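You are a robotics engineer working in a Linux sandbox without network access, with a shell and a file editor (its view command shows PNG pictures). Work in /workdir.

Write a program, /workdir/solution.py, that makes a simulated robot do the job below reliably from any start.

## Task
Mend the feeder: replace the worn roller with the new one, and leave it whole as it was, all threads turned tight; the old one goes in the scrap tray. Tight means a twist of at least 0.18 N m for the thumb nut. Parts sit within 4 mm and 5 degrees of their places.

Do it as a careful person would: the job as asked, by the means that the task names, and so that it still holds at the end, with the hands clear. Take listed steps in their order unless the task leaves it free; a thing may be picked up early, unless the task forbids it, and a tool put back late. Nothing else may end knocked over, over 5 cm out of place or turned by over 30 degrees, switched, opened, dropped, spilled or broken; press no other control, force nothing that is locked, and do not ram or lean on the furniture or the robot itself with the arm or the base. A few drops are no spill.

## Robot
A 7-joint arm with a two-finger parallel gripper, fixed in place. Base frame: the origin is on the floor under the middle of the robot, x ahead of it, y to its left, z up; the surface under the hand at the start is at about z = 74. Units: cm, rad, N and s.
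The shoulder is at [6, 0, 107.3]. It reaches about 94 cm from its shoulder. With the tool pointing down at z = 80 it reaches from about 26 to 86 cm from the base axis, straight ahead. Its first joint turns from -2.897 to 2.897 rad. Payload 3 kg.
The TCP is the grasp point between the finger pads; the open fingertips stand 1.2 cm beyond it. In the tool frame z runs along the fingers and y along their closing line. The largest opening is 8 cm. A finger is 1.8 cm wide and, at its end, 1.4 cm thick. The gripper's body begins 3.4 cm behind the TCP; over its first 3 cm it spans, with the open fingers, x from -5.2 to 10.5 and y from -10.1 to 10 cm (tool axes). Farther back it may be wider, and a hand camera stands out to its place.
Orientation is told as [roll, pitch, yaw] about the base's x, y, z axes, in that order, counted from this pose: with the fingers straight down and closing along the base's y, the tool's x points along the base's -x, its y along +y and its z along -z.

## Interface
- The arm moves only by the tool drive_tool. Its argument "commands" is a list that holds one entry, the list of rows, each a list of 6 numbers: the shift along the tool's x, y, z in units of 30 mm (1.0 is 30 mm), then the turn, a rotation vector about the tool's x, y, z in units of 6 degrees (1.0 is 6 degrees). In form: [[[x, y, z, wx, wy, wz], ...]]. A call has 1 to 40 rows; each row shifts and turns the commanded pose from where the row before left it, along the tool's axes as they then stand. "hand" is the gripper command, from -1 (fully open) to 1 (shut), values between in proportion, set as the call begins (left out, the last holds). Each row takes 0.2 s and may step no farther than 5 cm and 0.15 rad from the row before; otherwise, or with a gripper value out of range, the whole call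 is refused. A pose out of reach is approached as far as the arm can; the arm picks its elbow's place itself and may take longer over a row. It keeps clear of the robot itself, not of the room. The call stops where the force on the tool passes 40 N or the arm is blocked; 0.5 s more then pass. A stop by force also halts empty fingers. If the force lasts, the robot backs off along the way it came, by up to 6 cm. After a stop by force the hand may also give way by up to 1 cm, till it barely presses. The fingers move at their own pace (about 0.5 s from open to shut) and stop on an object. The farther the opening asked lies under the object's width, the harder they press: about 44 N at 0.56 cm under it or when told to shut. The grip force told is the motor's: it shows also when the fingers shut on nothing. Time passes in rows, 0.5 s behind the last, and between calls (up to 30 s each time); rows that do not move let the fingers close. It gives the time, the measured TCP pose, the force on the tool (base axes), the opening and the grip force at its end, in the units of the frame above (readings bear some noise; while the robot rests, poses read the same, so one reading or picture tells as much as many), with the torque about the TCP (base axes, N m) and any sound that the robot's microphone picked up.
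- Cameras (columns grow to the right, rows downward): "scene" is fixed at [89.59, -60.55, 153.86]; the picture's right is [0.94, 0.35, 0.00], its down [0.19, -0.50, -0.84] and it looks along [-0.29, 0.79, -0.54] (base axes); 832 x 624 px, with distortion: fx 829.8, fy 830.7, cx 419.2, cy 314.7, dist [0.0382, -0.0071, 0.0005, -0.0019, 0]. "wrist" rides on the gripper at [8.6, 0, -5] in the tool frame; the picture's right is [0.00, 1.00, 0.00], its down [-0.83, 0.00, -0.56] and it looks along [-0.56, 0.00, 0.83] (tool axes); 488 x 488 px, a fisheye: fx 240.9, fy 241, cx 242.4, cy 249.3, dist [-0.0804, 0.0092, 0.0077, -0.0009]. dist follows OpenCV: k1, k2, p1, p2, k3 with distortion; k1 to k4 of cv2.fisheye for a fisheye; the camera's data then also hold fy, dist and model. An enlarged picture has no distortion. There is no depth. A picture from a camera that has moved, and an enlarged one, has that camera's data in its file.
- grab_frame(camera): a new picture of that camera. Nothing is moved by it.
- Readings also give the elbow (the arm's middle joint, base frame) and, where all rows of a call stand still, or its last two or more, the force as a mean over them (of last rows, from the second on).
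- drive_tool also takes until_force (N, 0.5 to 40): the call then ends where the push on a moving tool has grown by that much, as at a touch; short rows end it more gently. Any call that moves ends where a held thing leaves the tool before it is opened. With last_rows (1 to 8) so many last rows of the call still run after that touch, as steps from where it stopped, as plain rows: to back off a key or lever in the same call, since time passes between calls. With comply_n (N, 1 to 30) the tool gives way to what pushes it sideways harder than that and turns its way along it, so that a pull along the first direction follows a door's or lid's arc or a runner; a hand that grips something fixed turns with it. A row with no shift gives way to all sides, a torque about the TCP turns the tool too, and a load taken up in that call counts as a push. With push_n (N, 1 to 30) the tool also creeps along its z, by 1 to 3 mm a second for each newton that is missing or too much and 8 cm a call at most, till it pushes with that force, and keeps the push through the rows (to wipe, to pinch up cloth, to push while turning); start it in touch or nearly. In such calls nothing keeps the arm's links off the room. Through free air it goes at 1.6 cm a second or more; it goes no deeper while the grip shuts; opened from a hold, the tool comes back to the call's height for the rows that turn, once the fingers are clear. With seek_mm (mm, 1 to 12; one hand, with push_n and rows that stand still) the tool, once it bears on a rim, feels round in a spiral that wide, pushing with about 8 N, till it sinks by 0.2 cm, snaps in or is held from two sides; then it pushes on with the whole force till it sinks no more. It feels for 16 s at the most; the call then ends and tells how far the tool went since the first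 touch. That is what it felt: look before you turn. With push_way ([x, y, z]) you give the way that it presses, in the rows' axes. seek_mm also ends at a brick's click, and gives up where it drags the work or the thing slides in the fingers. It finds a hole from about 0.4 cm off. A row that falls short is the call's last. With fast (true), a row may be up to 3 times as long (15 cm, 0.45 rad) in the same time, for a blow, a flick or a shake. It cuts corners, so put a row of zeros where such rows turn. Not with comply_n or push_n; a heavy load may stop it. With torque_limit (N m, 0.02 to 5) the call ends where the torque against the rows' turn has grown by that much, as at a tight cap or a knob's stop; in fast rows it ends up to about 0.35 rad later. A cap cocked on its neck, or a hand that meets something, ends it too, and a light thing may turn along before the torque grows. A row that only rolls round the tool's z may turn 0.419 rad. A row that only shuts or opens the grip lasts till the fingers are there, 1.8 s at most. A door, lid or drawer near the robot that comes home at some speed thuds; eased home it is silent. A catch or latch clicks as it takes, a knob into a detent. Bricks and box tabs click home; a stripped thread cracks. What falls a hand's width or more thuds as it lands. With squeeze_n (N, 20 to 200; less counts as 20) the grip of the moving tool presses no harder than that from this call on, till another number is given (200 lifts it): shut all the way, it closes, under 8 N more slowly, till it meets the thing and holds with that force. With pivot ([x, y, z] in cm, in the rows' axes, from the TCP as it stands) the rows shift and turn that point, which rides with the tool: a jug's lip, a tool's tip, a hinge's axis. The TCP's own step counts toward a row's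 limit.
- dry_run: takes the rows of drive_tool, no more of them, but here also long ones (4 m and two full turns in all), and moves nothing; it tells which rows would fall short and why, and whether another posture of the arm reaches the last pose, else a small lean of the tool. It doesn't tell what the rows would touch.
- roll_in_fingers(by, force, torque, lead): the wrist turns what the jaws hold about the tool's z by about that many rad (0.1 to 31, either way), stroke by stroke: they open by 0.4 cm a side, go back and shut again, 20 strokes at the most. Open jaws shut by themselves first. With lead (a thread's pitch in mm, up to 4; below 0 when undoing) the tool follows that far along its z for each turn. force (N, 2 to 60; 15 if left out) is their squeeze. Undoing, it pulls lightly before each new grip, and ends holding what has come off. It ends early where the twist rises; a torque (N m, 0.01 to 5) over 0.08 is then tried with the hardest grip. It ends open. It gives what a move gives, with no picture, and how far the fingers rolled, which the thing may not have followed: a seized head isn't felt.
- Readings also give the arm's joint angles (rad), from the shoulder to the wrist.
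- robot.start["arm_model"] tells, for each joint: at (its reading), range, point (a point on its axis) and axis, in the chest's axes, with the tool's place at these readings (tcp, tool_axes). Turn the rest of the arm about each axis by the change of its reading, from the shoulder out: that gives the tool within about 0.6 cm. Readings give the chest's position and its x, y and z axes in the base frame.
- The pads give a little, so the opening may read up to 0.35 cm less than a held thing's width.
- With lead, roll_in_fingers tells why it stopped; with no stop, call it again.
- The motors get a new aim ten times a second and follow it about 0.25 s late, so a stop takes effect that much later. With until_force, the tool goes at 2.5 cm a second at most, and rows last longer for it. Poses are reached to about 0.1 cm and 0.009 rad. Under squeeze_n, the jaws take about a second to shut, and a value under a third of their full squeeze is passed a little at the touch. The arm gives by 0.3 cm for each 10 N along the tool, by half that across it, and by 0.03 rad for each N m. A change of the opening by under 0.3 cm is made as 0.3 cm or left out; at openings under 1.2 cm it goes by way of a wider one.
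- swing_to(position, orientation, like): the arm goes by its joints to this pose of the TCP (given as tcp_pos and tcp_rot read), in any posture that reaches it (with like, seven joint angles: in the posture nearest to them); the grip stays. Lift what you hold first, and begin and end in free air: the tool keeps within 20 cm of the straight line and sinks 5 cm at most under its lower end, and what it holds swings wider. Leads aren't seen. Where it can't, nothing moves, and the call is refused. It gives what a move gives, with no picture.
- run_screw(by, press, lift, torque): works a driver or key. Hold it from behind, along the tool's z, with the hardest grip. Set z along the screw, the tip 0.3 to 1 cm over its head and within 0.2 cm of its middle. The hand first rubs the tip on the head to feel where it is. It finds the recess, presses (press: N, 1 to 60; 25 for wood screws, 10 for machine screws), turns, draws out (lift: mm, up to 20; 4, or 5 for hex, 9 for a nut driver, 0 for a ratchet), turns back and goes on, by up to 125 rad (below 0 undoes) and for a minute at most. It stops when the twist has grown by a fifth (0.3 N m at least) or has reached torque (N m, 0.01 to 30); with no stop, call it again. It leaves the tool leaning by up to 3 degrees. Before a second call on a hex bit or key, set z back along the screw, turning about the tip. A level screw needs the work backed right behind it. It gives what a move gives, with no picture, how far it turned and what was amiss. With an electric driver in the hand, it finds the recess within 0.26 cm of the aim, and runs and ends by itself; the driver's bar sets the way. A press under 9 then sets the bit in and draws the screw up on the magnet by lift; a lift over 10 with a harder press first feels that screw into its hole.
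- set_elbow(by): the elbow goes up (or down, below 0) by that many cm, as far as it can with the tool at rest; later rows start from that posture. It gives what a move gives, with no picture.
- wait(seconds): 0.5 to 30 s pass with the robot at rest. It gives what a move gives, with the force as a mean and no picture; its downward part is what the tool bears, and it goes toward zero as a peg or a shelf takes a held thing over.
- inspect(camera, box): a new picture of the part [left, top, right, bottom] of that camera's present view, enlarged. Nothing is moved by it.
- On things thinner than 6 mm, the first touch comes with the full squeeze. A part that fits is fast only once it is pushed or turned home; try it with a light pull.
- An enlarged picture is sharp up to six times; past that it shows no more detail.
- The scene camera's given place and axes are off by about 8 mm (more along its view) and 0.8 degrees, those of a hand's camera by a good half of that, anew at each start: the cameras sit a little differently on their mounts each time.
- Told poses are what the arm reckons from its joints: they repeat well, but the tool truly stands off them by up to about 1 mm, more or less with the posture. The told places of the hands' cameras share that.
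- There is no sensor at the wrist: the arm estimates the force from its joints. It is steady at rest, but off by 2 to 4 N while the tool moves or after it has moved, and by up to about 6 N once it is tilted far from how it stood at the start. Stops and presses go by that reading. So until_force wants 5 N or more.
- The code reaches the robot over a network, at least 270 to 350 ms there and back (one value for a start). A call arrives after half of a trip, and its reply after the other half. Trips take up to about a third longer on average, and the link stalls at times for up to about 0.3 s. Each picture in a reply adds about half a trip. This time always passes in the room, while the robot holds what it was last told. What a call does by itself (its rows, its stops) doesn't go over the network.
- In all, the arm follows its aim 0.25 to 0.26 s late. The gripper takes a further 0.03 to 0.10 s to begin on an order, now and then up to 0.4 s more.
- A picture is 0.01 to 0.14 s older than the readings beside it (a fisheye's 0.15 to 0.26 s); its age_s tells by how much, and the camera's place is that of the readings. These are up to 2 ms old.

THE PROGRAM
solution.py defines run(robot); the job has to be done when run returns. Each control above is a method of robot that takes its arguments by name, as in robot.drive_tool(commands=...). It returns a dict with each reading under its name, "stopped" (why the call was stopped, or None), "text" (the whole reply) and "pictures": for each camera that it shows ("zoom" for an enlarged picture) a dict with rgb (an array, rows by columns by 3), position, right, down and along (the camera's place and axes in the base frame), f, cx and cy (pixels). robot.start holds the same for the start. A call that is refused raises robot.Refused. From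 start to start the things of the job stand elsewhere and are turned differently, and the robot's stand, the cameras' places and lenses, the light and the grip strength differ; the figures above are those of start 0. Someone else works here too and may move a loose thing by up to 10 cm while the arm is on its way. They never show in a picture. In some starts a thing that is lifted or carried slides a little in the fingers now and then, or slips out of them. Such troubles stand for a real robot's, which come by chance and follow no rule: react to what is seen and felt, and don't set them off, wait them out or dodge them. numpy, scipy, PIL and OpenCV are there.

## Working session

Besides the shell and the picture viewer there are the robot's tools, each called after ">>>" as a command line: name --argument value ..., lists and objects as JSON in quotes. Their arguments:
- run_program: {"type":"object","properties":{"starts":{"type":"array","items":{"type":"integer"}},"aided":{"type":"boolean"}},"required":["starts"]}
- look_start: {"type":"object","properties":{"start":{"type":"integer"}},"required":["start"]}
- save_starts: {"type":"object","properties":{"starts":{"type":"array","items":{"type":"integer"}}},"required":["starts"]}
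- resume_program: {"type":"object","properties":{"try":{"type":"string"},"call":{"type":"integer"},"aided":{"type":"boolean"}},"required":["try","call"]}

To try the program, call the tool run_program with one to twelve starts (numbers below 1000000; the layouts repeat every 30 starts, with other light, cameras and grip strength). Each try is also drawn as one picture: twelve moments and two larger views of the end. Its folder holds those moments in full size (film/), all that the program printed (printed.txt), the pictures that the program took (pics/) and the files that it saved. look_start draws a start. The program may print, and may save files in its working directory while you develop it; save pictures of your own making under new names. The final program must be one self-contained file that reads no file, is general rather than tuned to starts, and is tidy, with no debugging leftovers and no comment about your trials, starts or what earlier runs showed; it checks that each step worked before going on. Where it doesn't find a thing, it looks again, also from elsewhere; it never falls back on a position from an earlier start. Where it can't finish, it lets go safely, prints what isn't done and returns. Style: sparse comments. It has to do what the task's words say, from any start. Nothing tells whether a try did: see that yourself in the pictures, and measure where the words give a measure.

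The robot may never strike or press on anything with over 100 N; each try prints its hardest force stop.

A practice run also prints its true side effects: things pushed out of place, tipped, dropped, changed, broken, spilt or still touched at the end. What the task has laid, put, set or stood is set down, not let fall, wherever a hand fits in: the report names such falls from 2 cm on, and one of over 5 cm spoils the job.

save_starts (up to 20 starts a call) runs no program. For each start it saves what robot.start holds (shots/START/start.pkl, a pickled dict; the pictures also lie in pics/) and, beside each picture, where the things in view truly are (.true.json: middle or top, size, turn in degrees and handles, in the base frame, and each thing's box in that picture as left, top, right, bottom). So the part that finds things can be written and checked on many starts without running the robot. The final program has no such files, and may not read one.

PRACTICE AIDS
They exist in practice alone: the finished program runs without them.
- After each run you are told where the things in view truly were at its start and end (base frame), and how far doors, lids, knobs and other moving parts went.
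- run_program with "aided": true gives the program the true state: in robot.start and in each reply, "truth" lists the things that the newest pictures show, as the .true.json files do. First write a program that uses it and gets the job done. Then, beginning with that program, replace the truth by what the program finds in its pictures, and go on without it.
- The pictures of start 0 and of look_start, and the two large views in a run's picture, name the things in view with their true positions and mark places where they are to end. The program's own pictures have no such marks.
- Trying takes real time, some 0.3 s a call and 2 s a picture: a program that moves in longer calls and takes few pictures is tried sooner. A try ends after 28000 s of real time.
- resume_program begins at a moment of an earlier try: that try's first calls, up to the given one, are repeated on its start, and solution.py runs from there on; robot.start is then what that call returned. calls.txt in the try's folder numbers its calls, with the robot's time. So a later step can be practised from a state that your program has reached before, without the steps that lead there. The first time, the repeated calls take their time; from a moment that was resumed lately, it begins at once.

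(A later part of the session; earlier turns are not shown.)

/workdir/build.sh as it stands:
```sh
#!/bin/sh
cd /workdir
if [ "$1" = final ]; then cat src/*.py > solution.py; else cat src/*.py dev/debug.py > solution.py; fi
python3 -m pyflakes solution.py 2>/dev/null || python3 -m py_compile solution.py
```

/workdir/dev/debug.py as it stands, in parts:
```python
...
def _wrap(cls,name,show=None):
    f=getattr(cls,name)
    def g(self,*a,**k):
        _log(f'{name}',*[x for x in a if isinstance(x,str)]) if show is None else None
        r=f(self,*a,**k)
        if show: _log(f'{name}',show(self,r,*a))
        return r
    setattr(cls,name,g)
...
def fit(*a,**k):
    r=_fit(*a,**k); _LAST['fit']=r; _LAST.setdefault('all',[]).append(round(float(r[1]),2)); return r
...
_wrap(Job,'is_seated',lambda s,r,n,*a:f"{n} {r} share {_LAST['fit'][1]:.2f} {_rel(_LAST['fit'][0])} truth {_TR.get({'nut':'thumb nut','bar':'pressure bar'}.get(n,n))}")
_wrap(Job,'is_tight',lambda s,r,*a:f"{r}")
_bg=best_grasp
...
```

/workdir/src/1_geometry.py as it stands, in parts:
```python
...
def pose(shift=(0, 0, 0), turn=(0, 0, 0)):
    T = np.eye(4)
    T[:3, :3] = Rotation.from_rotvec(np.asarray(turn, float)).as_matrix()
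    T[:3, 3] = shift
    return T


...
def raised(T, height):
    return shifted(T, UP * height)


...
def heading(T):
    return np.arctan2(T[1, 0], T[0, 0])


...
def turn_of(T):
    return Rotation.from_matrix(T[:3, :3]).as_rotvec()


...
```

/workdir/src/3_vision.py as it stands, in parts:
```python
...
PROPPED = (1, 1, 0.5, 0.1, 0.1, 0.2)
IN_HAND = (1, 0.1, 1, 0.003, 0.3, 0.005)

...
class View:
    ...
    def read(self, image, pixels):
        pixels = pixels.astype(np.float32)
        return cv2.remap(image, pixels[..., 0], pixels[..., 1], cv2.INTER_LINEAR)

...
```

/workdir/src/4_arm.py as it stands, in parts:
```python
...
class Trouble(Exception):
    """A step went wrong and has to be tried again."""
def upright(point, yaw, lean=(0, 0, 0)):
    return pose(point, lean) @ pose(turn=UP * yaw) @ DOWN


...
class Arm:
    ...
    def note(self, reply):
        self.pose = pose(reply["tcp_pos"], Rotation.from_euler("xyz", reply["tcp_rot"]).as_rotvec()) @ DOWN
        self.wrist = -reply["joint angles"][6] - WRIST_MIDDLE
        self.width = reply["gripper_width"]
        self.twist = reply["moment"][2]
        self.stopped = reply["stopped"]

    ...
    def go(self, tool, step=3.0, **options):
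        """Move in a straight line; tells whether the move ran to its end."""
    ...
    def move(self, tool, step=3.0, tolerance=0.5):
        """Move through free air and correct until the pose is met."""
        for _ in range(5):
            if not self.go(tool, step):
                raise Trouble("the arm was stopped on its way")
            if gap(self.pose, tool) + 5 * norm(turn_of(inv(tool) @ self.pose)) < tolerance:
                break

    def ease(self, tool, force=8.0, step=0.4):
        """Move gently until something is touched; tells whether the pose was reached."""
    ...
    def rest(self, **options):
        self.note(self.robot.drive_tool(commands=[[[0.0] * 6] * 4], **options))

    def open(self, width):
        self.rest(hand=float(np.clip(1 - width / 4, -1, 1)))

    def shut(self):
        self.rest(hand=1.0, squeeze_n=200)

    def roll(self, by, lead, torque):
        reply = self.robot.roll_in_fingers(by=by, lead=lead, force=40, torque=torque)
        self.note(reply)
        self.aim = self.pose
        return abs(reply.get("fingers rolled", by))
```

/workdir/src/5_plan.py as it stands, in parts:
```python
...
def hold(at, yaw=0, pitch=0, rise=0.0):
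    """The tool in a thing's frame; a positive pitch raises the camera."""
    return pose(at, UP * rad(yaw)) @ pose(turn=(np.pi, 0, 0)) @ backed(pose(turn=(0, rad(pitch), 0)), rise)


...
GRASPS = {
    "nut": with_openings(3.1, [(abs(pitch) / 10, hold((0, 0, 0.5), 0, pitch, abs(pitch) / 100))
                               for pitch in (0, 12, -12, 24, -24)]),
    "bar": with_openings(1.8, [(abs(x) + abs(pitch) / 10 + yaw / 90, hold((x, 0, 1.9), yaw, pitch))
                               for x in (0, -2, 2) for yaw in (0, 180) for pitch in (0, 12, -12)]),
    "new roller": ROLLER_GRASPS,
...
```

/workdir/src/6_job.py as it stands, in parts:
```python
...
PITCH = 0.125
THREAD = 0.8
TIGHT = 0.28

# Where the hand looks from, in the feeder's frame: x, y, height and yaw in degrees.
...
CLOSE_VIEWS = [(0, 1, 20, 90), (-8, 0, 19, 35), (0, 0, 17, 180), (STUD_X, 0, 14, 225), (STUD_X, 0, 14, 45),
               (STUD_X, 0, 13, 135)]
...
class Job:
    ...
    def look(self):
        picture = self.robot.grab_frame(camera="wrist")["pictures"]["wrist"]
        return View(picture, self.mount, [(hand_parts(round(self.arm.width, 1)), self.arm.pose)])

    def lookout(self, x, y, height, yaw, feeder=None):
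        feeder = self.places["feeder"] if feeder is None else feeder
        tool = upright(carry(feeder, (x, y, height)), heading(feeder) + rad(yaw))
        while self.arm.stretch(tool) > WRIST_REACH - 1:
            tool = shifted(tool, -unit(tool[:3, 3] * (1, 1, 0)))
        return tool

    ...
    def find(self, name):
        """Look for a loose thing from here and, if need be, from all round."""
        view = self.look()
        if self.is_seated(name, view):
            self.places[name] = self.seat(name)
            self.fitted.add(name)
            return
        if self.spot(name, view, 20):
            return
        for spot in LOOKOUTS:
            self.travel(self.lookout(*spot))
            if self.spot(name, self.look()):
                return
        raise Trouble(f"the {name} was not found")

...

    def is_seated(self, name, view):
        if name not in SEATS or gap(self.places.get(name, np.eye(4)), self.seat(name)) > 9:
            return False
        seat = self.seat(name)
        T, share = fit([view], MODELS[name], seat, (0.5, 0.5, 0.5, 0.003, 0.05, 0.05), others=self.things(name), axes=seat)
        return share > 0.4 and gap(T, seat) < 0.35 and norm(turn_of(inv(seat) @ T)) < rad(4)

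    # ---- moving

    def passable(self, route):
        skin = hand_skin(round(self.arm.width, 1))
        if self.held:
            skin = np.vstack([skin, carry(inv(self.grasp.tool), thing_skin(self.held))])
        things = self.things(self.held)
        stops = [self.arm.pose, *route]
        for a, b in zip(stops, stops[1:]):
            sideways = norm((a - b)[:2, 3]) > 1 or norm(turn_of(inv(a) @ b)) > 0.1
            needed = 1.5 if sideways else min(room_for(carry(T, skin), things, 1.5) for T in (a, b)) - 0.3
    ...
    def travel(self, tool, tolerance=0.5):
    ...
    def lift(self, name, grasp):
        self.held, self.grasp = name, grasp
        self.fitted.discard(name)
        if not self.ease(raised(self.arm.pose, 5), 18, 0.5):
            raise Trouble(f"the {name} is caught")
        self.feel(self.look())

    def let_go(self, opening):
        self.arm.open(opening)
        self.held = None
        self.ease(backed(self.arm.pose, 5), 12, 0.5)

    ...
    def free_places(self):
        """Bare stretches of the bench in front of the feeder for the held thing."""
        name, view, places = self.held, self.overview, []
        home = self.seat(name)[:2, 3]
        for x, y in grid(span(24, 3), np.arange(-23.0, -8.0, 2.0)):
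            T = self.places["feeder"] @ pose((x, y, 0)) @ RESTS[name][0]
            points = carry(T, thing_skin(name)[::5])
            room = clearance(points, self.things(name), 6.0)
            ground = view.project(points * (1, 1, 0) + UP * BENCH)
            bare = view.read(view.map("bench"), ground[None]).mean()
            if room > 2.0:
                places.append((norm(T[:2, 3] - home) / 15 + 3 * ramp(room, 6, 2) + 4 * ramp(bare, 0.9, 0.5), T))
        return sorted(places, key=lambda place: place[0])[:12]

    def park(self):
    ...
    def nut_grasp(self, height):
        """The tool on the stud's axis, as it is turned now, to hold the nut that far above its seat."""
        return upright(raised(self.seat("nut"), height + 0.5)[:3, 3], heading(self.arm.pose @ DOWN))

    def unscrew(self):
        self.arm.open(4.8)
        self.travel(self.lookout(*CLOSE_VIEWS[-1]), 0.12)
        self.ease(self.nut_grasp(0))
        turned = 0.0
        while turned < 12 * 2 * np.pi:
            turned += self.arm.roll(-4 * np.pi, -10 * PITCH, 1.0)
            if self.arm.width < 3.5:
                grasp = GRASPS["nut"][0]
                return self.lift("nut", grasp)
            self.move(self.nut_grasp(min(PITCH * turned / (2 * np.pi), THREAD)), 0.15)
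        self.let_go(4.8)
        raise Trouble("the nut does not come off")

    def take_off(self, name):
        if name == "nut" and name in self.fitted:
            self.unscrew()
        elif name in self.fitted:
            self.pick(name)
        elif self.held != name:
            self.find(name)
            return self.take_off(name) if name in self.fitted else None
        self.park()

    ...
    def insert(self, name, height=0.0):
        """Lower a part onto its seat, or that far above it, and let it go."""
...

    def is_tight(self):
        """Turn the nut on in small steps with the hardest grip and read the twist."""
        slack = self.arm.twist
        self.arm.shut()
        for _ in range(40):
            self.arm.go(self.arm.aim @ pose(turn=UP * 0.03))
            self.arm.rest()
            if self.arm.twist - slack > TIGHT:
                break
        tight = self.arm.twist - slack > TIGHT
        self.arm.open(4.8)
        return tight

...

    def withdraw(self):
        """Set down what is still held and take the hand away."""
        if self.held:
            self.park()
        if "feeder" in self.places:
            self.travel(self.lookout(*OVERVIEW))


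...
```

>>> resume_program --try "019_start10" --call 25 --aided true

```text
start 10: the program ran to its end; ended at 292 s after 17 calls; force stops 0; side effects: wf nut is still touched; picture: runs/021_start10/film.png
truly, at the start (base frame, cm): new roller middle [88.0, 24.8, 76.0], turned -85.0 degrees; pressure bar middle [71.5, -5.0, 82.5], turned -90.0 degrees; thumb nut middle [71.5, -13.8, 83.2], turned -90.0 degrees; worn roller middle [71.5, -5.5, 78.5], turned -90.0 degrees; scrap tray top [76.0, -31.8, 74.4], turned -78.0 degrees
truly, at the end (base frame, cm): new roller middle [88.0, 24.8, 76.0], turned -85.0 degrees; pressure bar middle [71.5, -5.0, 82.5], turned -90.0 degrees; thumb nut middle [71.4, -13.9, 85.4], turned -87.0 degrees; worn roller middle [71.5, -5.5, 78.5], turned -90.0 degrees; scrap tray top [76.0, -31.8, 74.4], turned -78.0 degrees; scrap tray middle [76.0, -31.8, 75.7], turned -78.0 degrees; leaflet middle [97.3, -5.8, 87.3], turned -88.0 degrees; roller cradle middle [62.9, 11.4, 75.8], turned -100.0 degrees
roll 253.4 [71.48, -13.79, 84.52] [0.0, 0.0, 3.096] 4.72 None -2.304 2 [0.3, 0.7, -0.7] [-0.23, -0.11, -0.04]
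[([71.5, -13.8, 83.9], -87.0, 0)]
roll 267.6 [71.53, -13.64, 84.55] [0.002, 0.004, 3.025] 4.79 None -0.995 2 [-0.3, 0.7, -0.1] [-0.17, -0.21, -0.2]
[([71.5, -13.8, 83.9], -87.0, 0)]
roll 281.8 [71.39, -13.86, 84.62] [0.0, 0.007, 2.948] 4.76 None -0.995 2 [0.4, 1.0, -1.3] [-0.37, -0.06, -0.13]
[([71.5, -13.8, 83.9], -87.0, 0)]
shut 284.1 [71.4, -13.76, 84.64] [-0.001, 0.007, 2.948] 3.08 None None None [-1.3, 3.0, -0.9] [-0.21, -0.15, -0.1]
up 285.3 [71.41, -13.84, 84.91] [-0.001, 0.007, 2.95] 3.08 None None None [-1.1, 1.2, -2.7] [-0.17, -0.21, -0.1]
[([71.5, -13.9, 84.2], -87.0, 0)]
up 286.9 [71.4, -13.88, 85.22] [-0.001, 0.007, 2.948] 3.08 None None None [0.7, 0.6, -2.6] [-0.21, -0.05, -0.04]
[([71.5, -13.9, 84.5], -87.0, 0)]
up 288.6 [71.42, -13.84, 85.47] [-0.001, 0.007, 2.948] 3.08 None None None [0.5, -0.2, -2.8] [-0.16, -0.03, -0.04]
[([71.5, -13.9, 84.8], -87.0, 0)]
up 290.2 [71.31, -13.9, 85.76] [-0.001, 0.007, 2.948] 3.08 None None None [1.1, 1.6, -1.7] [-0.36, -0.05, -0.06]
[([71.4, -13.9, 85.1], -87.0, 0)]
up 291.9 [71.34, -13.91, 86.05] [-0.001, 0.007, 2.948] 3.08 None None None [0.4, 1.7, -3.0] [-0.31, -0.09, -0.07]
[([71.4, -13.9, 85.4], -87.0, 0)]
```

```bash
cd /workdir; for s in 2 3 5; do echo "== $s"; grep -B9 -A14 PRINT.Trying runs/019_start$s/log.txt | sed -e "s/{'by.*1.0}//" | cut -c1-200; done
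```

```text
== 2
spot nut True [  9.01 -13.03   0.9 ] x[ 0.51 -0.86 -0.  ] z[ 0. -0.  1.]
plan nut cost 0.0 at [0.  0.  0.5] x [1. 0. 0.] open 5.5 tool [  9.01 -13.03   1.4 ] lean 0 w -0.03 0.8s
  #124 t444.7 drive 4 {'hand': -0.375} -> [  8.97 -13.02   6.4 ] lean 0 w -0.04 F[0.9, 0.5, 0.6] Mz -0.1 w5.49 g0.0  []
  #125 t445.7 drive 1 {} -> [  8.97 -13.02   6.41] lean 0 w -0.03 F[1.0, 0.3, 0.8] Mz -0.04 w5.49 g0.0  []
  #126 t449.1 drive 13 {'until_force': 8.0} -> [  8.95 -13.01   1.29] lean 0 w -0.03 F[0.7, 0.3, 1.2] Mz -0.04 w5.49 g0.1  []
  #127 t451.0 drive 4 {'hand': 1.0, 'squeeze_n': 200} -> [  8.97 -13.05   1.29] lean 0 w -0.02 F[0.3, 0.2, 0.2] Mz -0.04 w0.0 g22.3  []
let_go
  #128 t452.8 drive 4 {'hand': -0.375} -> [  8.97 -13.05   1.3 ] lean 0 w -0.02 F[0.4, 0.2, 0.3] Mz -0.03 w5.55 g0.1  []
  #129 t455.6 drive 10 {'until_force': 12} -> [  9.02 -13.12   6.28] lean 1 w -0.02 F[0.6, 2.1, 0.0] Mz -0.08 w5.55 g0.1  []
PRINT Trying to screw the thumb nut on tight: the nut was missed.
screw_on
insert nut
pick nut
plan nut cost 0.0 at [0.  0.  0.5] x [1. 0. 0.] open 5.5 tool [  9.01 -13.03   1.4 ] lean 0 w -0.03 0.7s
  #130 t457.4 drive 1 {} -> [  9.07 -12.98   6.38] lean 0 w -0.02 F[0.3, 1.6, 0.9] Mz -0.06 w5.55 g0.1  []
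  #131 t459.0 drive 4 {'hand': -0.375} -> [  9.05 -12.98   6.38] lean 0 w -0.02 F[0.4, 1.6, 0.7] Mz -0.05 w5.55 g0.1  []
find nut
  #132 pic wrist
is_seated nut False share 0.92 [  9.01 -13.03   0.9 ] x[ 0.51 -0.86 -0.  ] z[ 0. -0.  1.] truth None
    resemblance nut 0.98 lastshare 0.87 at [  7.59 -19.34   0.9 ] x[ 0.73  0.68 -0.  ] z[-0.  0.  1.]
    resemblance nut 0.95 lastshare 0.66 at [  8.28 -19.36   1.64] x[ 0.14 -0.01 -0.99] z[-0.99  0.04 -0.14]
    resemblance nut 0.97 lastshare 0.68 at [  7.58 -19.34   1.45] x[ 0.71  0.7  -0.01] z[-0.   -0.01 -1.  ]
spot nut True [  7.59 -19.34   0.9 ] x[ 0.73  0.68 -0.  ] z[-0.  0.  1.]
plan nut cost 0.0 at [0.  0.  0.5] x [1. 0. 0.] open 5.5 tool [  7.59 -19.34   1.4 ] lean 0 w -0.08 1.3s
== 3
  #36 t274.8 drive 12 {} -> [-0.07 -0.08 14.52] lean 0 w 0.93 F[0.8, -2.4, 0.4] Mz -0.13 w3.76 g0.0  []
  #37 t276.6 drive 4 {'hand': -0.050000000000000044} -> [-0.06 -0.1  14.51] lean 0 w 0.93 F[0.5, -2.6, 0.7] Mz -0.13 w4.16 g0.0  []
  #38 t278.3 drive 4 {'hand': -0.050000000000000044} -> [-0.06 -0.1  14.51] lean 0 w 0.93 F[0.5, -2.6, 0.7] Mz -0.13 w4.16 g0.0  []
  #39 t279.3 drive 1 {} -> [ 0.02 -0.03 14.52] lean 0 w 0.93 F[0.4, -2.5, 1.3] Mz -0.09 w4.16 g0.1  []
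  #40 t282.8 drive 13 {'until_force': 8.0} -> [-0.05  0.01  9.43] lean 0 w 0.93 F[0.4, -2.0, 0.3] Mz 0.03 w4.16 g0.0  []
  #41 t284.7 drive 4 {'hand': 1.0, 'squeeze_n': 200} -> [-0.    0.04  9.4 ] lean 0 w 0.93 F[0.1, -2.1, 0.8] Mz 0.05 w3.15 g36.0  []
let_go
  #42 t286.5 drive 4 {'hand': -0.050000000000000044} -> [-0.    0.04  9.4 ] lean 0 w 0.93 F[0.1, -1.5, 0.8] Mz 0.05 w4.16 g0.1  []
  #43 t289.4 drive 10 {'until_force': 12} -> [ 0.02  0.02 14.28] lean 0 w 0.93 F[0.0, -0.2, -0.2] Mz -0.1 w4.16 g0.0  []
PRINT Trying to take the pressure bar off: the bar was missed.
take_off bar
pick bar
plan bar cost 0.0 at [0.  0.  1.9] x [1. 0. 0.] open 4.2 tool [0.  0.  9.5] lean 0 w 0.93 0.0s
  #44 t290.4 drive 1 {} -> [-0.06 -0.06 14.44] lean 0 w 0.93 F[-0.1, -1.6, 0.0] Mz -0.02 w4.16 g0.0  []
  #45 t292.1 drive 4 {'hand': -0.050000000000000044} -> [-0.05 -0.05 14.43] lean 0 w 0.93 F[-0.1, -1.5, 0.1] Mz -0.02 w4.16 g0.1  []
  #46 t293.8 drive 4 {'hand': -0.050000000000000044} -> [-0.05 -0.05 14.43] lean 0 w 0.93 F[-0.1, -1.6, 0.1] Mz -0.02 w4.16 g0.1  []
  #47 t294.8 drive 1 {} -> [ 0.02  0.03 14.47] lean 0 w 0.93 F[-0.6, -0.6, -0.4] Mz -0.03 w4.16 g0.1  []
  #48 t298.3 drive 13 {'until_force': 8.0} -> [-0.    0.01  9.55] lean 0 w 0.93 F[0.2, -1.3, 1.5] Mz -0.18 w4.16 g0.1  []
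  #49 t300.1 drive 4 {'hand': 1.0, 'squeeze_n': 200} -> [0.06 0.05 9.64] lean 0 w 0.93 F[0.0, -2.9, 4.1] Mz -0.07 w1.78 g35.7  []
lift bar
  #50 t303.2 drive 11 {'until_force': 18} -> [ 0.08  0.01 14.56] lean 1 w 0.93 F[0.7, -1.6, -4.0] Mz -0.03 w1.78 g36.2  []
  #51 pic wrist
feel bar share 0.75 best 0.75 of 1 tool-in-thing [-0.04  0.09  2.02] z[ 0. -0. -1.] at [ 0.09 -0.06 12.54] x[ 1.    0.   -0.01] z[ 0.01 -0.01  1.  ]
park
== 5
  #24 t239.5 drive 1 {} -> [ 8.82  0.   10.48] lean 0 w 0.20 F[-0.8, 1.3, -0.3] Mz 0.02 w4.75 g0.0  []
  #25 t273.1 roll_   -> [ 8.89 -0.12 11.12] lean 0 w 2.82 F[0.3, 1.7, -2.8] Mz 0.12 w3.07 g39.9 it has come off its thread and is still held ['fingers rolled: -5.76']
lift nut
  #26 t276.1 drive 11 {'until_force': 18} -> [ 8.87 -0.11 16.08] lean 0 w 2.82 F[-0.3, 2.9, -2.2] Mz -0.17 w3.07 g40.0  []
  #27 pic wrist
feel nut share 0.92 best 0.92 of 1 tool-in-thing [-0.1   0.02  0.56] z[ 0.01 -0.   -1.  ] at [ 8.85 -0.01 15.52] x[-0.29  0.96  0.  ] z[0. 0. 1.]
park
bring
  #28 t283.8 drive 23 {} -> [ 11.96 -18.86   6.47] lean 0 w 0.00 F[0.0, 1.9, -0.5] Mz 0.01 w0.0 g30.8 stopped in row 23: the held thing left the tool; the commanded pose is now the measured on []
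PRINT Trying to take the thumb nut off: the nut slipped out of the fingers.
take_off nut
find nut
  #29 pic wrist
is_seated nut False share 0.00 [8.8 0.  9.2] x[ 1.  0. -0.] z[-0. -0.  1.] truth None
    resemblance nut 0.87 lastshare 0.93 at [ 11.84 -17.78   0.9 ] x[ 0.7   0.71 -0.  ] z[0. 0. 1.]
    resemblance nut 0.86 lastshare 0.42 at [ 11.92 -18.56   1.56] x[-0. -0. -1.] z[ 0.31  0.95 -0.  ]
    resemblance nut 0.88 lastshare 0.85 at [ 11.83 -17.76   1.44] x[0.7  0.71 0.01] z[ 0.    0.01 -1.  ]
spot nut True [ 11.84 -17.78   0.9 ] x[ 0.7   0.71 -0.  ] z[0. 0. 1.]
take_off bar
pick bar
plan bar cost 0.0 at [0.  0.  1.9] x [1. 0. 0.] open 4.2 tool [0.  0.  9.5] lean 0 w 0.85 0.0s
  #30 t287.6 drive 9 {} -> [-0.04 -0.   14.58] lean 0 w 0.85 F[-0.1, 0.9, -1.0] Mz -0.04 w0.0 g30.4  []
  #31 t289.5 drive 4 {'hand': -0.050000000000000044} -> [ 0.01 -0.06 14.55] lean 0 w 0.84 F[0.1, 0.9, -0.8] Mz -0.1 w4.19 g0.0  []
  #32 t291.1 drive 4 {'hand': -0.050000000000000044} -> [ 0.01 -0.07 14.54] lean 0 w 0.84 F[0.1, 0.9, -0.8] Mz -0.11 w4.19 g0.1  []
```

```bash
cd /workdir; for s in 0 4 8; do echo "== $s"; sed -n '/^screw_on/,$p' runs/019_start$s/log.txt | grep -vE "^(feel|plan|    res|spot|find|pick|lift|bring)" | sed -e "s/{'by.*0.3}//" | cut -c1-200 | tail -42; done
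```

```text
== 0
  #140 t529.7 drive 1 {} -> [ 8.85 -0.03 10.15] lean 0 w 0.24 F[0.5, 1.1, -1.3] Mz -0.12 w4.85 g0.1  []
  #141 t581.1 roll_   -> [8.72 0.02 9.9 ] lean 1 w 0.23 F[2.2, 0.2, -0.5] Mz 0.01 w4.85 g0.1  ['fingers rolled: 12.566']
  #142 t582.2 drive 1 {} -> [ 8.78 -0.02  9.92] lean 0 w 0.23 F[1.4, 0.0, -1.1] Mz -0.14 w4.85 g0.0  []
  #143 t634.4 roll_   -> [ 8.67 -0.02  9.66] lean 0 w 0.21 F[0.1, 2.0, -2.1] Mz -0.07 w4.85 g0.1  ['fingers rolled: 12.566']
  #144 t635.5 drive 1 {} -> [8.83 0.01 9.62] lean 0 w 0.22 F[-0.6, 2.5, -2.5] Mz -0.08 w4.85 g0.0  []
  #145 t636.6 drive 1 {} -> [8.85 0.03 9.77] lean 0 w 0.24 F[-1.3, 2.2, -3.0] Mz 0.15 w4.85 g0.1  []
  #146 t637.7 drive 1 {} -> [8.83 0.05 9.68] lean 0 w 0.24 F[-1.0, 1.8, -2.6] Mz 0.03 w4.85 g0.0  []
  #147 t639.6 drive 4 {'hand': 1.0, 'squeeze_n': 200} -> [ 8.75 -0.02  9.67] lean 0 w 0.24 F[-3.7, 1.5, -2.7] Mz -0.02 w3.13 g43.7  []
  #148 t640.7 drive 1 {} -> [ 8.75 -0.02  9.67] lean 0 w 0.22 F[-4.0, 0.2, -2.8] Mz 0.05 w3.13 g44.2  []
  #149 t642.4 drive 4 {} -> [ 8.75 -0.02  9.67] lean 0 w 0.22 F[-3.9, 1.0, -2.8] Mz 0.03 w3.13 g44.1  []
  #150 t643.4 drive 1 {} -> [ 8.75 -0.02  9.67] lean 0 w 0.19 F[-3.9, 0.2, -2.7] Mz 0.08 w3.13 g43.6  []
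  #151 t645.1 drive 4 {} -> [ 8.75 -0.02  9.67] lean 0 w 0.18 F[-4.2, -0.2, -2.3] Mz 0.07 w3.13 g44.2  []
  #152 t646.2 drive 1 {} -> [ 8.75 -0.02  9.67] lean 0 w 0.16 F[-5.5, -1.0, -1.7] Mz 0.04 w3.13 g43.5  []
  #153 t647.8 drive 4 {} -> [ 8.75 -0.02  9.67] lean 0 w 0.16 F[-3.2, 0.5, -1.8] Mz -0.05 w3.13 g44.2  []
  #154 t648.9 drive 1 {} -> [ 8.75 -0.02  9.67] lean 0 w 0.13 F[-5.3, -3.4, -0.5] Mz 0.11 w3.13 g43.7  []
  #155 t650.7 drive 4 {} -> [ 8.74 -0.03  9.67] lean 0 w 0.13 F[-3.3, -0.3, -2.2] Mz 0.05 w3.13 g44.0  []
  #156 t651.7 drive 1 {} -> [ 8.74 -0.03  9.67] lean 0 w 0.10 F[-5.4, -1.9, -1.7] Mz -0.11 w3.13 g44.3  []
  #157 t653.4 drive 4 {} -> [ 8.74 -0.03  9.67] lean 0 w 0.10 F[-5.3, -1.1, -1.7] Mz -0.14 w3.13 g43.9  []
  #158 t654.4 drive 1 {} -> [ 8.74 -0.03  9.67] lean 0 w 0.07 F[-3.6, 0.8, -1.4] Mz -0.16 w3.13 g44.8  []
  #159 t656.1 drive 4 {} -> [ 8.74 -0.03  9.67] lean 0 w 0.07 F[-4.5, -0.6, -1.6] Mz -0.21 w3.13 g44.2  []
  #160 t657.3 drive 1 {} -> [ 8.74 -0.03  9.67] lean 0 w 0.04 F[-3.4, -0.4, -2.0] Mz 0.03 w3.13 g43.7  []
  #161 t659.0 drive 4 {} -> [ 8.74 -0.03  9.67] lean 0 w 0.04 F[-5.3, -2.6, -1.6] Mz -0.01 w3.13 g44.5  []
  #162 t660.1 drive 1 {} -> [ 8.73 -0.02  9.67] lean 0 w 0.01 F[-3.3, -0.7, -2.2] Mz -0.1 w3.13 g44.2  []
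  #163 t661.7 drive 4 {} -> [ 8.73 -0.02  9.67] lean 0 w 0.00 F[-7.1, -3.5, -0.7] Mz -0.02 w3.13 g43.9  []
  #164 t662.8 drive 1 {} -> [ 8.73 -0.02  9.67] lean 0 w -0.02 F[-3.5, -0.7, -3.0] Mz 0.1 w3.13 g44.2  []
  #165 t664.6 drive 4 {} -> [ 8.73 -0.02  9.67] lean 0 w -0.02 F[-3.4, -0.7, -3.0] Mz -0.04 w3.13 g44.2  []
  #166 t665.8 drive 1 {} -> [ 8.73 -0.02  9.67] lean 0 w -0.04 F[-2.9, -1.4, -2.2] Mz 0.29 w3.13 g44.2  []
  #167 t667.5 drive 4 {} -> [ 8.73 -0.02  9.67] lean 0 w -0.05 F[-4.1, -1.4, -2.2] Mz 0.15 w3.13 g44.3  []
  #168 t668.6 drive 1 {} -> [ 8.73 -0.02  9.67] lean 0 w -0.07 F[-6.4, -1.5, -1.5] Mz 0.29 w3.13 g43.4  []
  #169 t670.3 drive 4 {} -> [ 8.73 -0.02  9.67] lean 0 w -0.08 F[-4.0, -0.5, -1.8] Mz -0.11 w3.13 g43.8  []
  #170 t671.3 drive 1 {} -> [ 8.73 -0.02  9.67] lean 0 w -0.10 F[-7.5, -1.6, -1.0] Mz 0.39 w3.13 g43.8  []
  #171 t672.9 drive 4 {} -> [ 8.73 -0.02  9.67] lean 0 w -0.11 F[-7.9, -2.0, 0.0] Mz 0.32 w3.13 g43.5  []
  #172 t674.8 drive 4 {'hand': -0.19999999999999996} -> [8.8  0.05 9.72] lean 0 w -0.12 F[0.6, 1.6, -2.1] Mz -0.06 w4.83 g0.0  []
is_tight True
let_go
  #173 t676.5 drive 4 {'hand': -0.19999999999999996} -> [8.8  0.05 9.71] lean 0 w -0.12 F[0.5, 1.4, -2.4] Mz -0.05 w4.83 g0.1  []
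  #174 t679.6 drive 11 {'until_force': 12} -> [ 8.87  0.05 14.72] lean 0 w -0.12 F[0.1, 0.0, -2.2] Mz -0.1 w4.83 g0.1  []
  #175 pic wrist
is_seated nut True share 0.67 [ 8.81 -0.02  9.2 ] x[ 1.   -0.   -0.02] z[ 0.02 -0.    1.  ] truth None
withdraw
  #176 t682.5 drive 7 {} -> [-3.88 -5.07 36.98] lean 0 w -0.71 F[0.8, 0.6, -2.0] Mz -0.04 w4.83 g0.0  []
PRINT The feeder is mended.
== 4
  #173 t661.3 drive 1 {} -> [8.84 0.02 9.69] lean 0 w -0.18 F[2.1, 1.5, 2.4] Mz 0.16 w3.15 g31.9  []
  #174 t662.9 drive 4 {} -> [8.84 0.02 9.69] lean 0 w -0.18 F[0.5, 0.8, 2.5] Mz 0.01 w3.15 g32.1  []
  #175 t664.0 drive 1 {} -> [8.84 0.02 9.69] lean 0 w -0.21 F[0.3, -0.4, 1.9] Mz 0.15 w3.15 g32.5  []
  #176 t665.7 drive 4 {} -> [8.84 0.03 9.69] lean 0 w -0.22 F[1.7, 1.3, 1.6] Mz -0.13 w3.15 g31.9  []
  #177 t666.8 drive 1 {} -> [8.84 0.03 9.69] lean 0 w -0.24 F[1.3, 1.4, 1.0] Mz 0.16 w3.15 g32.1  []
  #178 t668.4 drive 4 {} -> [8.84 0.03 9.69] lean 0 w -0.25 F[1.2, 1.5, 0.7] Mz -0.05 w3.15 g31.9  []
  #179 t669.5 drive 1 {} -> [8.83 0.04 9.69] lean 0 w -0.27 F[2.3, 1.6, 0.8] Mz 0.11 w3.15 g31.9  []
  #180 t671.1 drive 4 {} -> [8.83 0.04 9.69] lean 0 w -0.27 F[-0.3, -0.2, 1.8] Mz 0.19 w3.15 g32.9  []
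  #181 t672.1 drive 1 {} -> [8.82 0.03 9.69] lean 0 w -0.30 F[-0.2, -0.5, 2.1] Mz 0.17 w3.15 g31.5  []
  #182 t673.8 drive 4 {} -> [8.82 0.03 9.69] lean 0 w -0.31 F[0.6, 0.5, 1.9] Mz -0.04 w3.15 g32.3  []
  #183 t674.8 drive 1 {} -> [8.82 0.03 9.69] lean 0 w -0.33 F[0.5, 1.2, 0.6] Mz 0.1 w3.15 g32.0  []
  #184 t676.4 drive 4 {} -> [8.82 0.02 9.7 ] lean 0 w -0.34 F[1.3, 1.9, 0.6] Mz -0.15 w3.15 g31.4  []
  #185 t677.4 drive 1 {} -> [8.82 0.02 9.7 ] lean 0 w -0.36 F[-0.1, 0.3, 1.0] Mz 0.12 w3.12 g32.4  []
  #186 t679.1 drive 4 {} -> [8.82 0.02 9.7 ] lean 0 w -0.37 F[-0.2, 0.6, 1.0] Mz -0.08 w3.12 g32.0  []
  #187 t680.1 drive 1 {} -> [8.82 0.02 9.7 ] lean 0 w -0.39 F[1.2, 0.8, 1.3] Mz 0.05 w3.12 g31.6  []
  #188 t681.7 drive 4 {} -> [8.82 0.02 9.7 ] lean 0 w -0.40 F[0.7, 0.8, 1.4] Mz -0.08 w3.12 g31.6  []
  #189 t682.8 drive 1 {} -> [8.82 0.02 9.7 ] lean 0 w -0.43 F[1.6, -0.3, 1.5] Mz 0.1 w3.12 g32.1  []
  #190 t684.5 drive 4 {} -> [8.81 0.03 9.7 ] lean 0 w -0.43 F[1.5, -0.3, 2.1] Mz -0.08 w3.09 g32.1  []
  #191 t685.5 drive 1 {} -> [8.81 0.03 9.7 ] lean 0 w -0.46 F[-1.0, -0.2, 1.4] Mz 0.06 w3.09 g31.8  []
  #192 t687.1 drive 4 {} -> [8.81 0.03 9.7 ] lean 0 w -0.46 F[-0.9, 0.3, 1.2] Mz 0.03 w3.09 g31.8  []
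  #193 t688.1 drive 1 {} -> [8.8  0.02 9.7 ] lean 0 w -0.48 F[-1.4, -1.7, 1.5] Mz 0.2 w3.06 g32.0  []
  #194 t689.8 drive 4 {} -> [8.8  0.02 9.7 ] lean 0 w -0.49 F[0.6, 0.1, 0.5] Mz -0.07 w3.06 g31.9  []
  #195 t690.8 drive 1 {} -> [8.81 0.03 9.7 ] lean 0 w -0.50 F[0.3, -0.9, 0.9] Mz 0.31 w3.06 g31.9  []
  #196 t692.5 drive 4 {} -> [8.81 0.03 9.7 ] lean 0 w -0.51 F[1.5, 0.6, 0.8] Mz 0.15 w3.06 g31.4  []
  #197 t693.5 drive 1 {} -> [8.79 0.03 9.7 ] lean 0 w -0.54 F[-1.1, -1.0, 0.1] Mz 0.34 w3.06 g31.6  []
  #198 t695.1 drive 4 {} -> [8.79 0.03 9.7 ] lean 0 w -0.54 F[-0.3, 0.7, -0.4] Mz 0.13 w3.06 g31.1  []
  #199 t696.1 drive 1 {} -> [8.79 0.03 9.7 ] lean 0 w -0.57 F[-0.1, 0.6, 0.3] Mz 0.45 w3.06 g32.0  []
  #200 t697.9 drive 4 {} -> [8.79 0.03 9.7 ] lean 0 w -0.57 F[-0.9, -1.0, 0.9] Mz 0.05 w3.06 g32.1  []
  #201 t698.9 drive 1 {} -> [8.79 0.03 9.7 ] lean 0 w -0.60 F[1.1, -1.3, 1.0] Mz 0.44 w3.06 g32.0  []
  #202 t700.5 drive 4 {} -> [8.79 0.03 9.7 ] lean 0 w -0.60 F[0.2, -1.2, 0.9] Mz 0.19 w3.06 g31.8  []
  #203 t701.6 drive 1 {} -> [8.79 0.03 9.7 ] lean 0 w -0.62 F[0.5, 0.7, 0.4] Mz 0.55 w3.06 g31.8  []
  #204 t703.3 drive 4 {} -> [8.79 0.03 9.7 ] lean 0 w -0.63 F[-0.1, -0.2, 1.3] Mz 0.35 w3.06 g31.9  []
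  #205 t704.9 drive 4 {'hand': -0.19999999999999996} -> [8.79 0.03 9.7 ] lean 0 w -0.64 F[-0.4, 0.5, 0.9] Mz 0.02 w4.77 g0.0  []
is_tight True
let_go
  #206 t706.5 drive 4 {'hand': -0.19999999999999996} -> [8.79 0.03 9.7 ] lean 0 w -0.64 F[-0.3, 0.6, 1.0] Mz 0.0 w4.77 g0.0  []
  #207 t709.6 drive 11 {'until_force': 12} -> [ 8.8   0.01 14.65] lean 1 w -0.66 F[0.0, 0.9, -0.2] Mz -0.07 w4.77 g0.1  []
  #208 pic wrist
is_seated nut True share 0.78 [ 8.81 -0.    9.28] x[ 1.    0.   -0.02] z[ 0.02 -0.    1.  ] truth None
withdraw
  #209 t712.3 drive 7 {} -> [-4.03 -4.93 37.02] lean 0 w -0.78 F[1.4, 1.5, 1.4] Mz 0.11 w4.77 g0.0  []
PRINT The feeder is mended.
== 8
  #161 t791.8 drive 1 {} -> [ 8.72 -0.01  9.71] lean 0 w -0.09 F[-5.1, 0.3, 1.2] Mz 0.13 w3.06 g30.5  []
  #162 t793.4 drive 4 {} -> [ 8.72 -0.01  9.71] lean 0 w -0.09 F[-5.1, -0.1, 1.3] Mz 0.05 w3.06 g30.0  []
  #163 t794.5 drive 1 {} -> [ 8.72 -0.01  9.71] lean 0 w -0.12 F[-4.2, 2.1, -0.3] Mz 0.11 w3.06 g29.8  []
  #164 t796.1 drive 4 {} -> [ 8.72 -0.01  9.71] lean 0 w -0.12 F[-4.6, 1.4, -0.2] Mz 0.03 w3.06 g30.5  []
  #165 t797.2 drive 1 {} -> [ 8.72 -0.01  9.71] lean 0 w -0.14 F[-3.1, 1.7, 1.0] Mz 0.1 w3.06 g30.9  []
  #166 t798.9 drive 4 {} -> [ 8.72 -0.01  9.71] lean 0 w -0.15 F[-4.0, 1.2, 1.1] Mz 0.06 w3.06 g30.2  []
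  #167 t800.1 drive 1 {} -> [ 8.72 -0.01  9.71] lean 0 w -0.17 F[-1.6, 2.4, -0.2] Mz 0.21 w3.06 g30.3  []
  #168 t801.7 drive 4 {} -> [ 8.72 -0.01  9.71] lean 0 w -0.18 F[-3.4, 0.3, 1.2] Mz 0.15 w3.06 g30.4  []
  #169 t802.8 drive 1 {} -> [ 8.72 -0.01  9.71] lean 0 w -0.20 F[-3.7, -0.8, 0.8] Mz 0.21 w3.06 g30.0  []
  #170 t804.4 drive 4 {} -> [ 8.72 -0.01  9.71] lean 0 w -0.20 F[-2.3, 1.3, -0.9] Mz 0.03 w3.06 g29.8  []
  #171 t805.4 drive 1 {} -> [ 8.72 -0.01  9.71] lean 0 w -0.23 F[-3.2, 1.8, 0.1] Mz 0.28 w3.06 g29.6  []
  #172 t807.1 drive 4 {} -> [ 8.72 -0.01  9.7 ] lean 0 w -0.24 F[-3.2, 2.1, -0.1] Mz 0.06 w3.06 g29.8  []
  #173 t808.1 drive 1 {} -> [ 8.72 -0.01  9.7 ] lean 0 w -0.26 F[-2.4, 1.7, -0.3] Mz 0.18 w3.06 g30.1  []
  #174 t809.8 drive 4 {} -> [ 8.72 -0.01  9.7 ] lean 0 w -0.27 F[-3.6, 0.9, 0.8] Mz 0.08 w3.06 g29.9  []
  #175 t810.8 drive 1 {} -> [ 8.72 -0.01  9.7 ] lean 0 w -0.29 F[-4.2, 0.8, 0.6] Mz 0.27 w3.06 g30.7  []
  #176 t812.5 drive 4 {} -> [ 8.73 -0.02  9.7 ] lean 0 w -0.30 F[-5.1, -0.6, 1.0] Mz -0.03 w3.06 g30.4  []
  #177 t813.5 drive 1 {} -> [ 8.73 -0.02  9.7 ] lean 0 w -0.32 F[-4.3, 2.4, 1.0] Mz 0.38 w3.06 g30.0  []
  #178 t815.1 drive 4 {} -> [ 8.73 -0.02  9.7 ] lean 0 w -0.33 F[-5.3, 1.0, 1.8] Mz 0.21 w3.06 g30.3  []
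  #179 t816.1 drive 1 {} -> [ 8.73 -0.02  9.7 ] lean 0 w -0.35 F[-3.5, 1.8, 1.5] Mz 0.45 w3.06 g29.9  []
  #180 t817.8 drive 4 {} -> [ 8.73 -0.02  9.7 ] lean 0 w -0.35 F[-3.2, 1.6, 1.9] Mz 0.23 w3.06 g29.5  []
  #181 t818.8 drive 1 {} -> [ 8.73 -0.02  9.7 ] lean 0 w -0.37 F[-3.9, 2.4, 0.5] Mz 0.33 w3.06 g29.9  []
  #182 t820.4 drive 4 {} -> [ 8.73 -0.02  9.7 ] lean 0 w -0.38 F[-4.3, 1.7, 1.2] Mz 0.23 w3.06 g29.9  []
  #183 t821.7 drive 1 {} -> [8.72 0.   9.7 ] lean 0 w -0.41 F[-3.2, 1.4, 1.1] Mz 0.44 w3.1 g30.0  []
  #184 t823.4 drive 4 {} -> [8.72 0.   9.7 ] lean 0 w -0.41 F[-2.3, 1.6, 0.2] Mz 0.18 w3.1 g29.9  []
  #185 t824.4 drive 1 {} -> [ 8.73 -0.02  9.7 ] lean 0 w -0.44 F[-1.6, 3.0, 0.7] Mz 0.26 w3.1 g29.7  []
  #186 t826.1 drive 4 {} -> [ 8.73 -0.02  9.7 ] lean 0 w -0.44 F[-1.8, 3.2, 0.5] Mz 0.12 w3.1 g30.2  []
  #187 t827.1 drive 1 {} -> [8.72 0.   9.7 ] lean 0 w -0.47 F[-3.6, 1.6, 0.6] Mz 0.37 w3.13 g29.5  []
  #188 t828.8 drive 4 {} -> [8.73 0.01 9.7 ] lean 0 w -0.47 F[-4.2, 1.9, 0.4] Mz 0.14 w3.1 g30.4  []
  #189 t829.8 drive 1 {} -> [ 8.73 -0.02  9.7 ] lean 0 w -0.50 F[-2.8, 2.9, -0.6] Mz 0.31 w3.13 g30.0  []
  #190 t831.5 drive 4 {} -> [ 8.73 -0.02  9.7 ] lean 0 w -0.50 F[-2.5, 3.2, -0.5] Mz 0.03 w3.13 g29.7  []
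  #191 t832.5 drive 1 {} -> [8.72 0.   9.7 ] lean 0 w -0.54 F[-3.1, 1.0, -0.7] Mz 0.23 w3.13 g30.4  []
  #192 t834.2 drive 4 {} -> [8.73 0.01 9.7 ] lean 0 w -0.54 F[-3.5, 1.4, -0.5] Mz 0.28 w3.13 g30.5  []
  #193 t836.8 drive 4 {'hand': -0.19999999999999996} -> [8.73 0.01 9.7 ] lean 0 w -0.54 F[0.8, 1.0, -0.6] Mz -0.03 w4.82 g0.0  []
is_tight True
let_go
  #194 t838.5 drive 4 {'hand': -0.19999999999999996} -> [8.73 0.01 9.7 ] lean 0 w -0.54 F[0.7, 1.0, -0.5] Mz -0.03 w4.82 g0.0  []
  #195 t841.3 drive 10 {'until_force': 12} -> [ 8.75  0.03 14.65] lean 0 w -0.55 F[0.1, 1.2, 0.3] Mz -0.11 w4.82 g0.1  []
  #196 pic wrist
is_seated nut True share 0.76 [ 8.8  -0.04  9.25] x[ 1.   -0.01 -0.02] z[ 0.02 -0.    1.  ] truth None
withdraw
  #197 t844.2 drive 7 {} -> [-4.04 -4.9  36.99] lean 0 w -0.84 F[0.5, 0.1, -0.9] Mz -0.04 w4.82 g0.0  []
PRINT The feeder is mended.
```

```bash
cd /workdir; python3 - <<'EOF'
import re
p='src/5_plan.py'; s=open(p).read()
s=s.replace("hold((x, 0, 1.9), yaw, pitch))","hold((x, 0, 2.15 + abs(pitch) / 70), yaw, pitch))")
open(p,'w').write(s)
p='src/6_job.py'; s=open(p).read()
s=s.replace('''        if self.is_seated(name, view):
            self.places[name] = self.seat(name)
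            self.fitted.add(name)
            return
''','''        if self.is_seated(name, view):
            return
''')
a=s.index("    def is_seated"); b=s.index("    # ---- moving")
s=s[:a]+'''    def is_seated(self, name, view):
        """Whether a part sits in its place; the nut may stand at any height on the stud."""
        if name not in SEATS or name not in self.places:
            return False
        seat, things = self.seat(name), self.things(name)
        if name == "nut":
            seat = max((fit([view], MODELS[name], raised(seat, height), UPRIGHT, others=things)
                        for height in np.arange(0, 1, 0.25)), key=lambda result: result[1])[0]
        T, share = fit([view], MODELS[name], seat, SEATED, others=things, axes=seat)
        seated = (share > 0.4 and gap(T, seat) < 0.35 and norm(turn_of(inv(seat) @ T)) < rad(4)
                  and gap(seat, self.seat(name)) < THREAD + 0.25)
        if seated:
            self.places[name] = seat
            self.fitted.add(name)
        return seated

'''+s[b:]
a=s.index("    def unscrew"); b=s.index("    def take_off")
s=s[:a]+'''    def nut_height(self):
        if not self.is_seated("nut", self.look()):
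            self.fitted.discard("nut")
            self.let_go(NUT_OPENING)
            raise Trouble("the nut is not on the stud")
        return float(np.clip(self.places["nut"][2, 3] - self.seat("nut")[2, 3], 0, THREAD))

    def reach_nut(self):
        self.arm.open(NUT_OPENING)
        self.travel(self.lookout(*CLOSE_VIEWS[-1]), 0.12)
        if not self.ease(self.nut_grasp(self.nut_height())):
            self.let_go(NUT_OPENING)
            raise Trouble("the fingers do not get round the nut")

    def unscrew(self):
        self.reach_nut()
        for _ in range(10):
            height = self.nut_height()
            self.move(self.nut_grasp(height), 0.15)
            if height > THREAD - 0.15:
                self.arm.shut()
                if self.arm.ease(raised(self.arm.pose, 1.2), 10, 0.2):
                    return self.lift("nut", GRASPS["nut"][0])
                self.arm.open(NUT_OPENING)
                self.move(self.nut_grasp(height), 0.15)
            self.arm.roll(-np.clip((THREAD - height) / PITCH, 0.5, 2))
            if self.arm.width < NUT_OPENING - 1:
                return self.lift("nut", GRASPS["nut"][0])
        self.let_go(NUT_OPENING)
        raise Trouble("the nut does not come off")

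'''+s[b:]
a=s.index("    def is_tight"); b=s.index("    def withdraw")
s=s[:a]+'''    def tighten(self):
        """Turn the nut on in small steps with the hardest grip; returns the twist that it has borne."""
        self.move(upright(self.nut_grasp(0)[:3, 3], heading(self.places["feeder"]) + rad(150)), 0.1)
        self.arm.rest()
        slack = self.arm.twist
        self.arm.shut()
        for _ in range(40):
            self.arm.go(self.arm.aim @ pose(turn=UP * 0.03))
            self.arm.rest()
            if self.arm.twist - slack > TIGHT + 0.05:
                break
        strained = self.arm.twist
        self.arm.open(NUT_OPENING)
        return strained - self.arm.twist

    def screw_on(self):
        if "nut" not in self.fitted:
            self.insert("nut", THREAD - 0.05)
        self.reach_nut()
        for _ in range(10):
            height = self.nut_height()
            self.move(self.nut_grasp(height), 0.15)
            if height < 0.15 and self.tighten() > TIGHT:
                break
            self.arm.roll(np.clip(height / PITCH, 0.5, 2))
        else:
            self.let_go(NUT_OPENING)
            raise Trouble("the nut does not get tight")
        self.let_go(NUT_OPENING)
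        if self.nut_height() > 0.2:
            raise Trouble("the nut is not down on the bar")

'''+s[b:]
s=s.replace('''THREAD = 0.8
TIGHT = 0.28
''','''THREAD = 0.78
TIGHT = 0.25
NUT_OPENING = 4.8
''')
s=s.replace('''        return sorted(places, key=lambda place: place[0])[:12]
''','''        places = sorted(places, key=lambda place: place[0])[:12]
        return [(cost + 4 * height, raised(T, height)) for height in (0, 0.5, 1) for cost, T in places]
''')
open(p,'w').write(s)
p='src/4_arm.py'; s=open(p).read()
a=s.index("    def roll")
s=s[:a]+'''    def roll(self, turns):
        """Turn the nut between the fingers, on or (below zero) off."""
        lead, torque = (10 * PITCH, 0.3) if turns > 0 else (-10 * PITCH, 1.0)
        self.note(self.robot.roll_in_fingers(by=float(2 * np.pi * turns), lead=lead, force=40, torque=torque))
        self.aim = self.pose


'''
open(p,'w').write(s)
p='src/3_vision.py'; s=open(p).read()
s=s.replace('''IN_HAND =''','''UPRIGHT = (1e-3, 1e-3, 0.5, 1e-4, 1e-4, 1e-4)
SEATED = (0.5, 0.5, 0.5, 0.003, 0.05, 0.05)
IN_HAND =''')
open(p,'w').write(s)
p='dev/debug.py'; s=open(p).read()
s=s.replace('''_wrap(Job,'is_tight',lambda s,r,*a:f"{r}")''','''_wrap(Job,'tighten',lambda s,r,*a:f"{r:.2f}")
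_wrap(Job,'nut_height',lambda s,r,*a:f"{r:.2f}")''')
open(p,'w').write(s)
EOF
./build.sh
```

```text
(no output)
```

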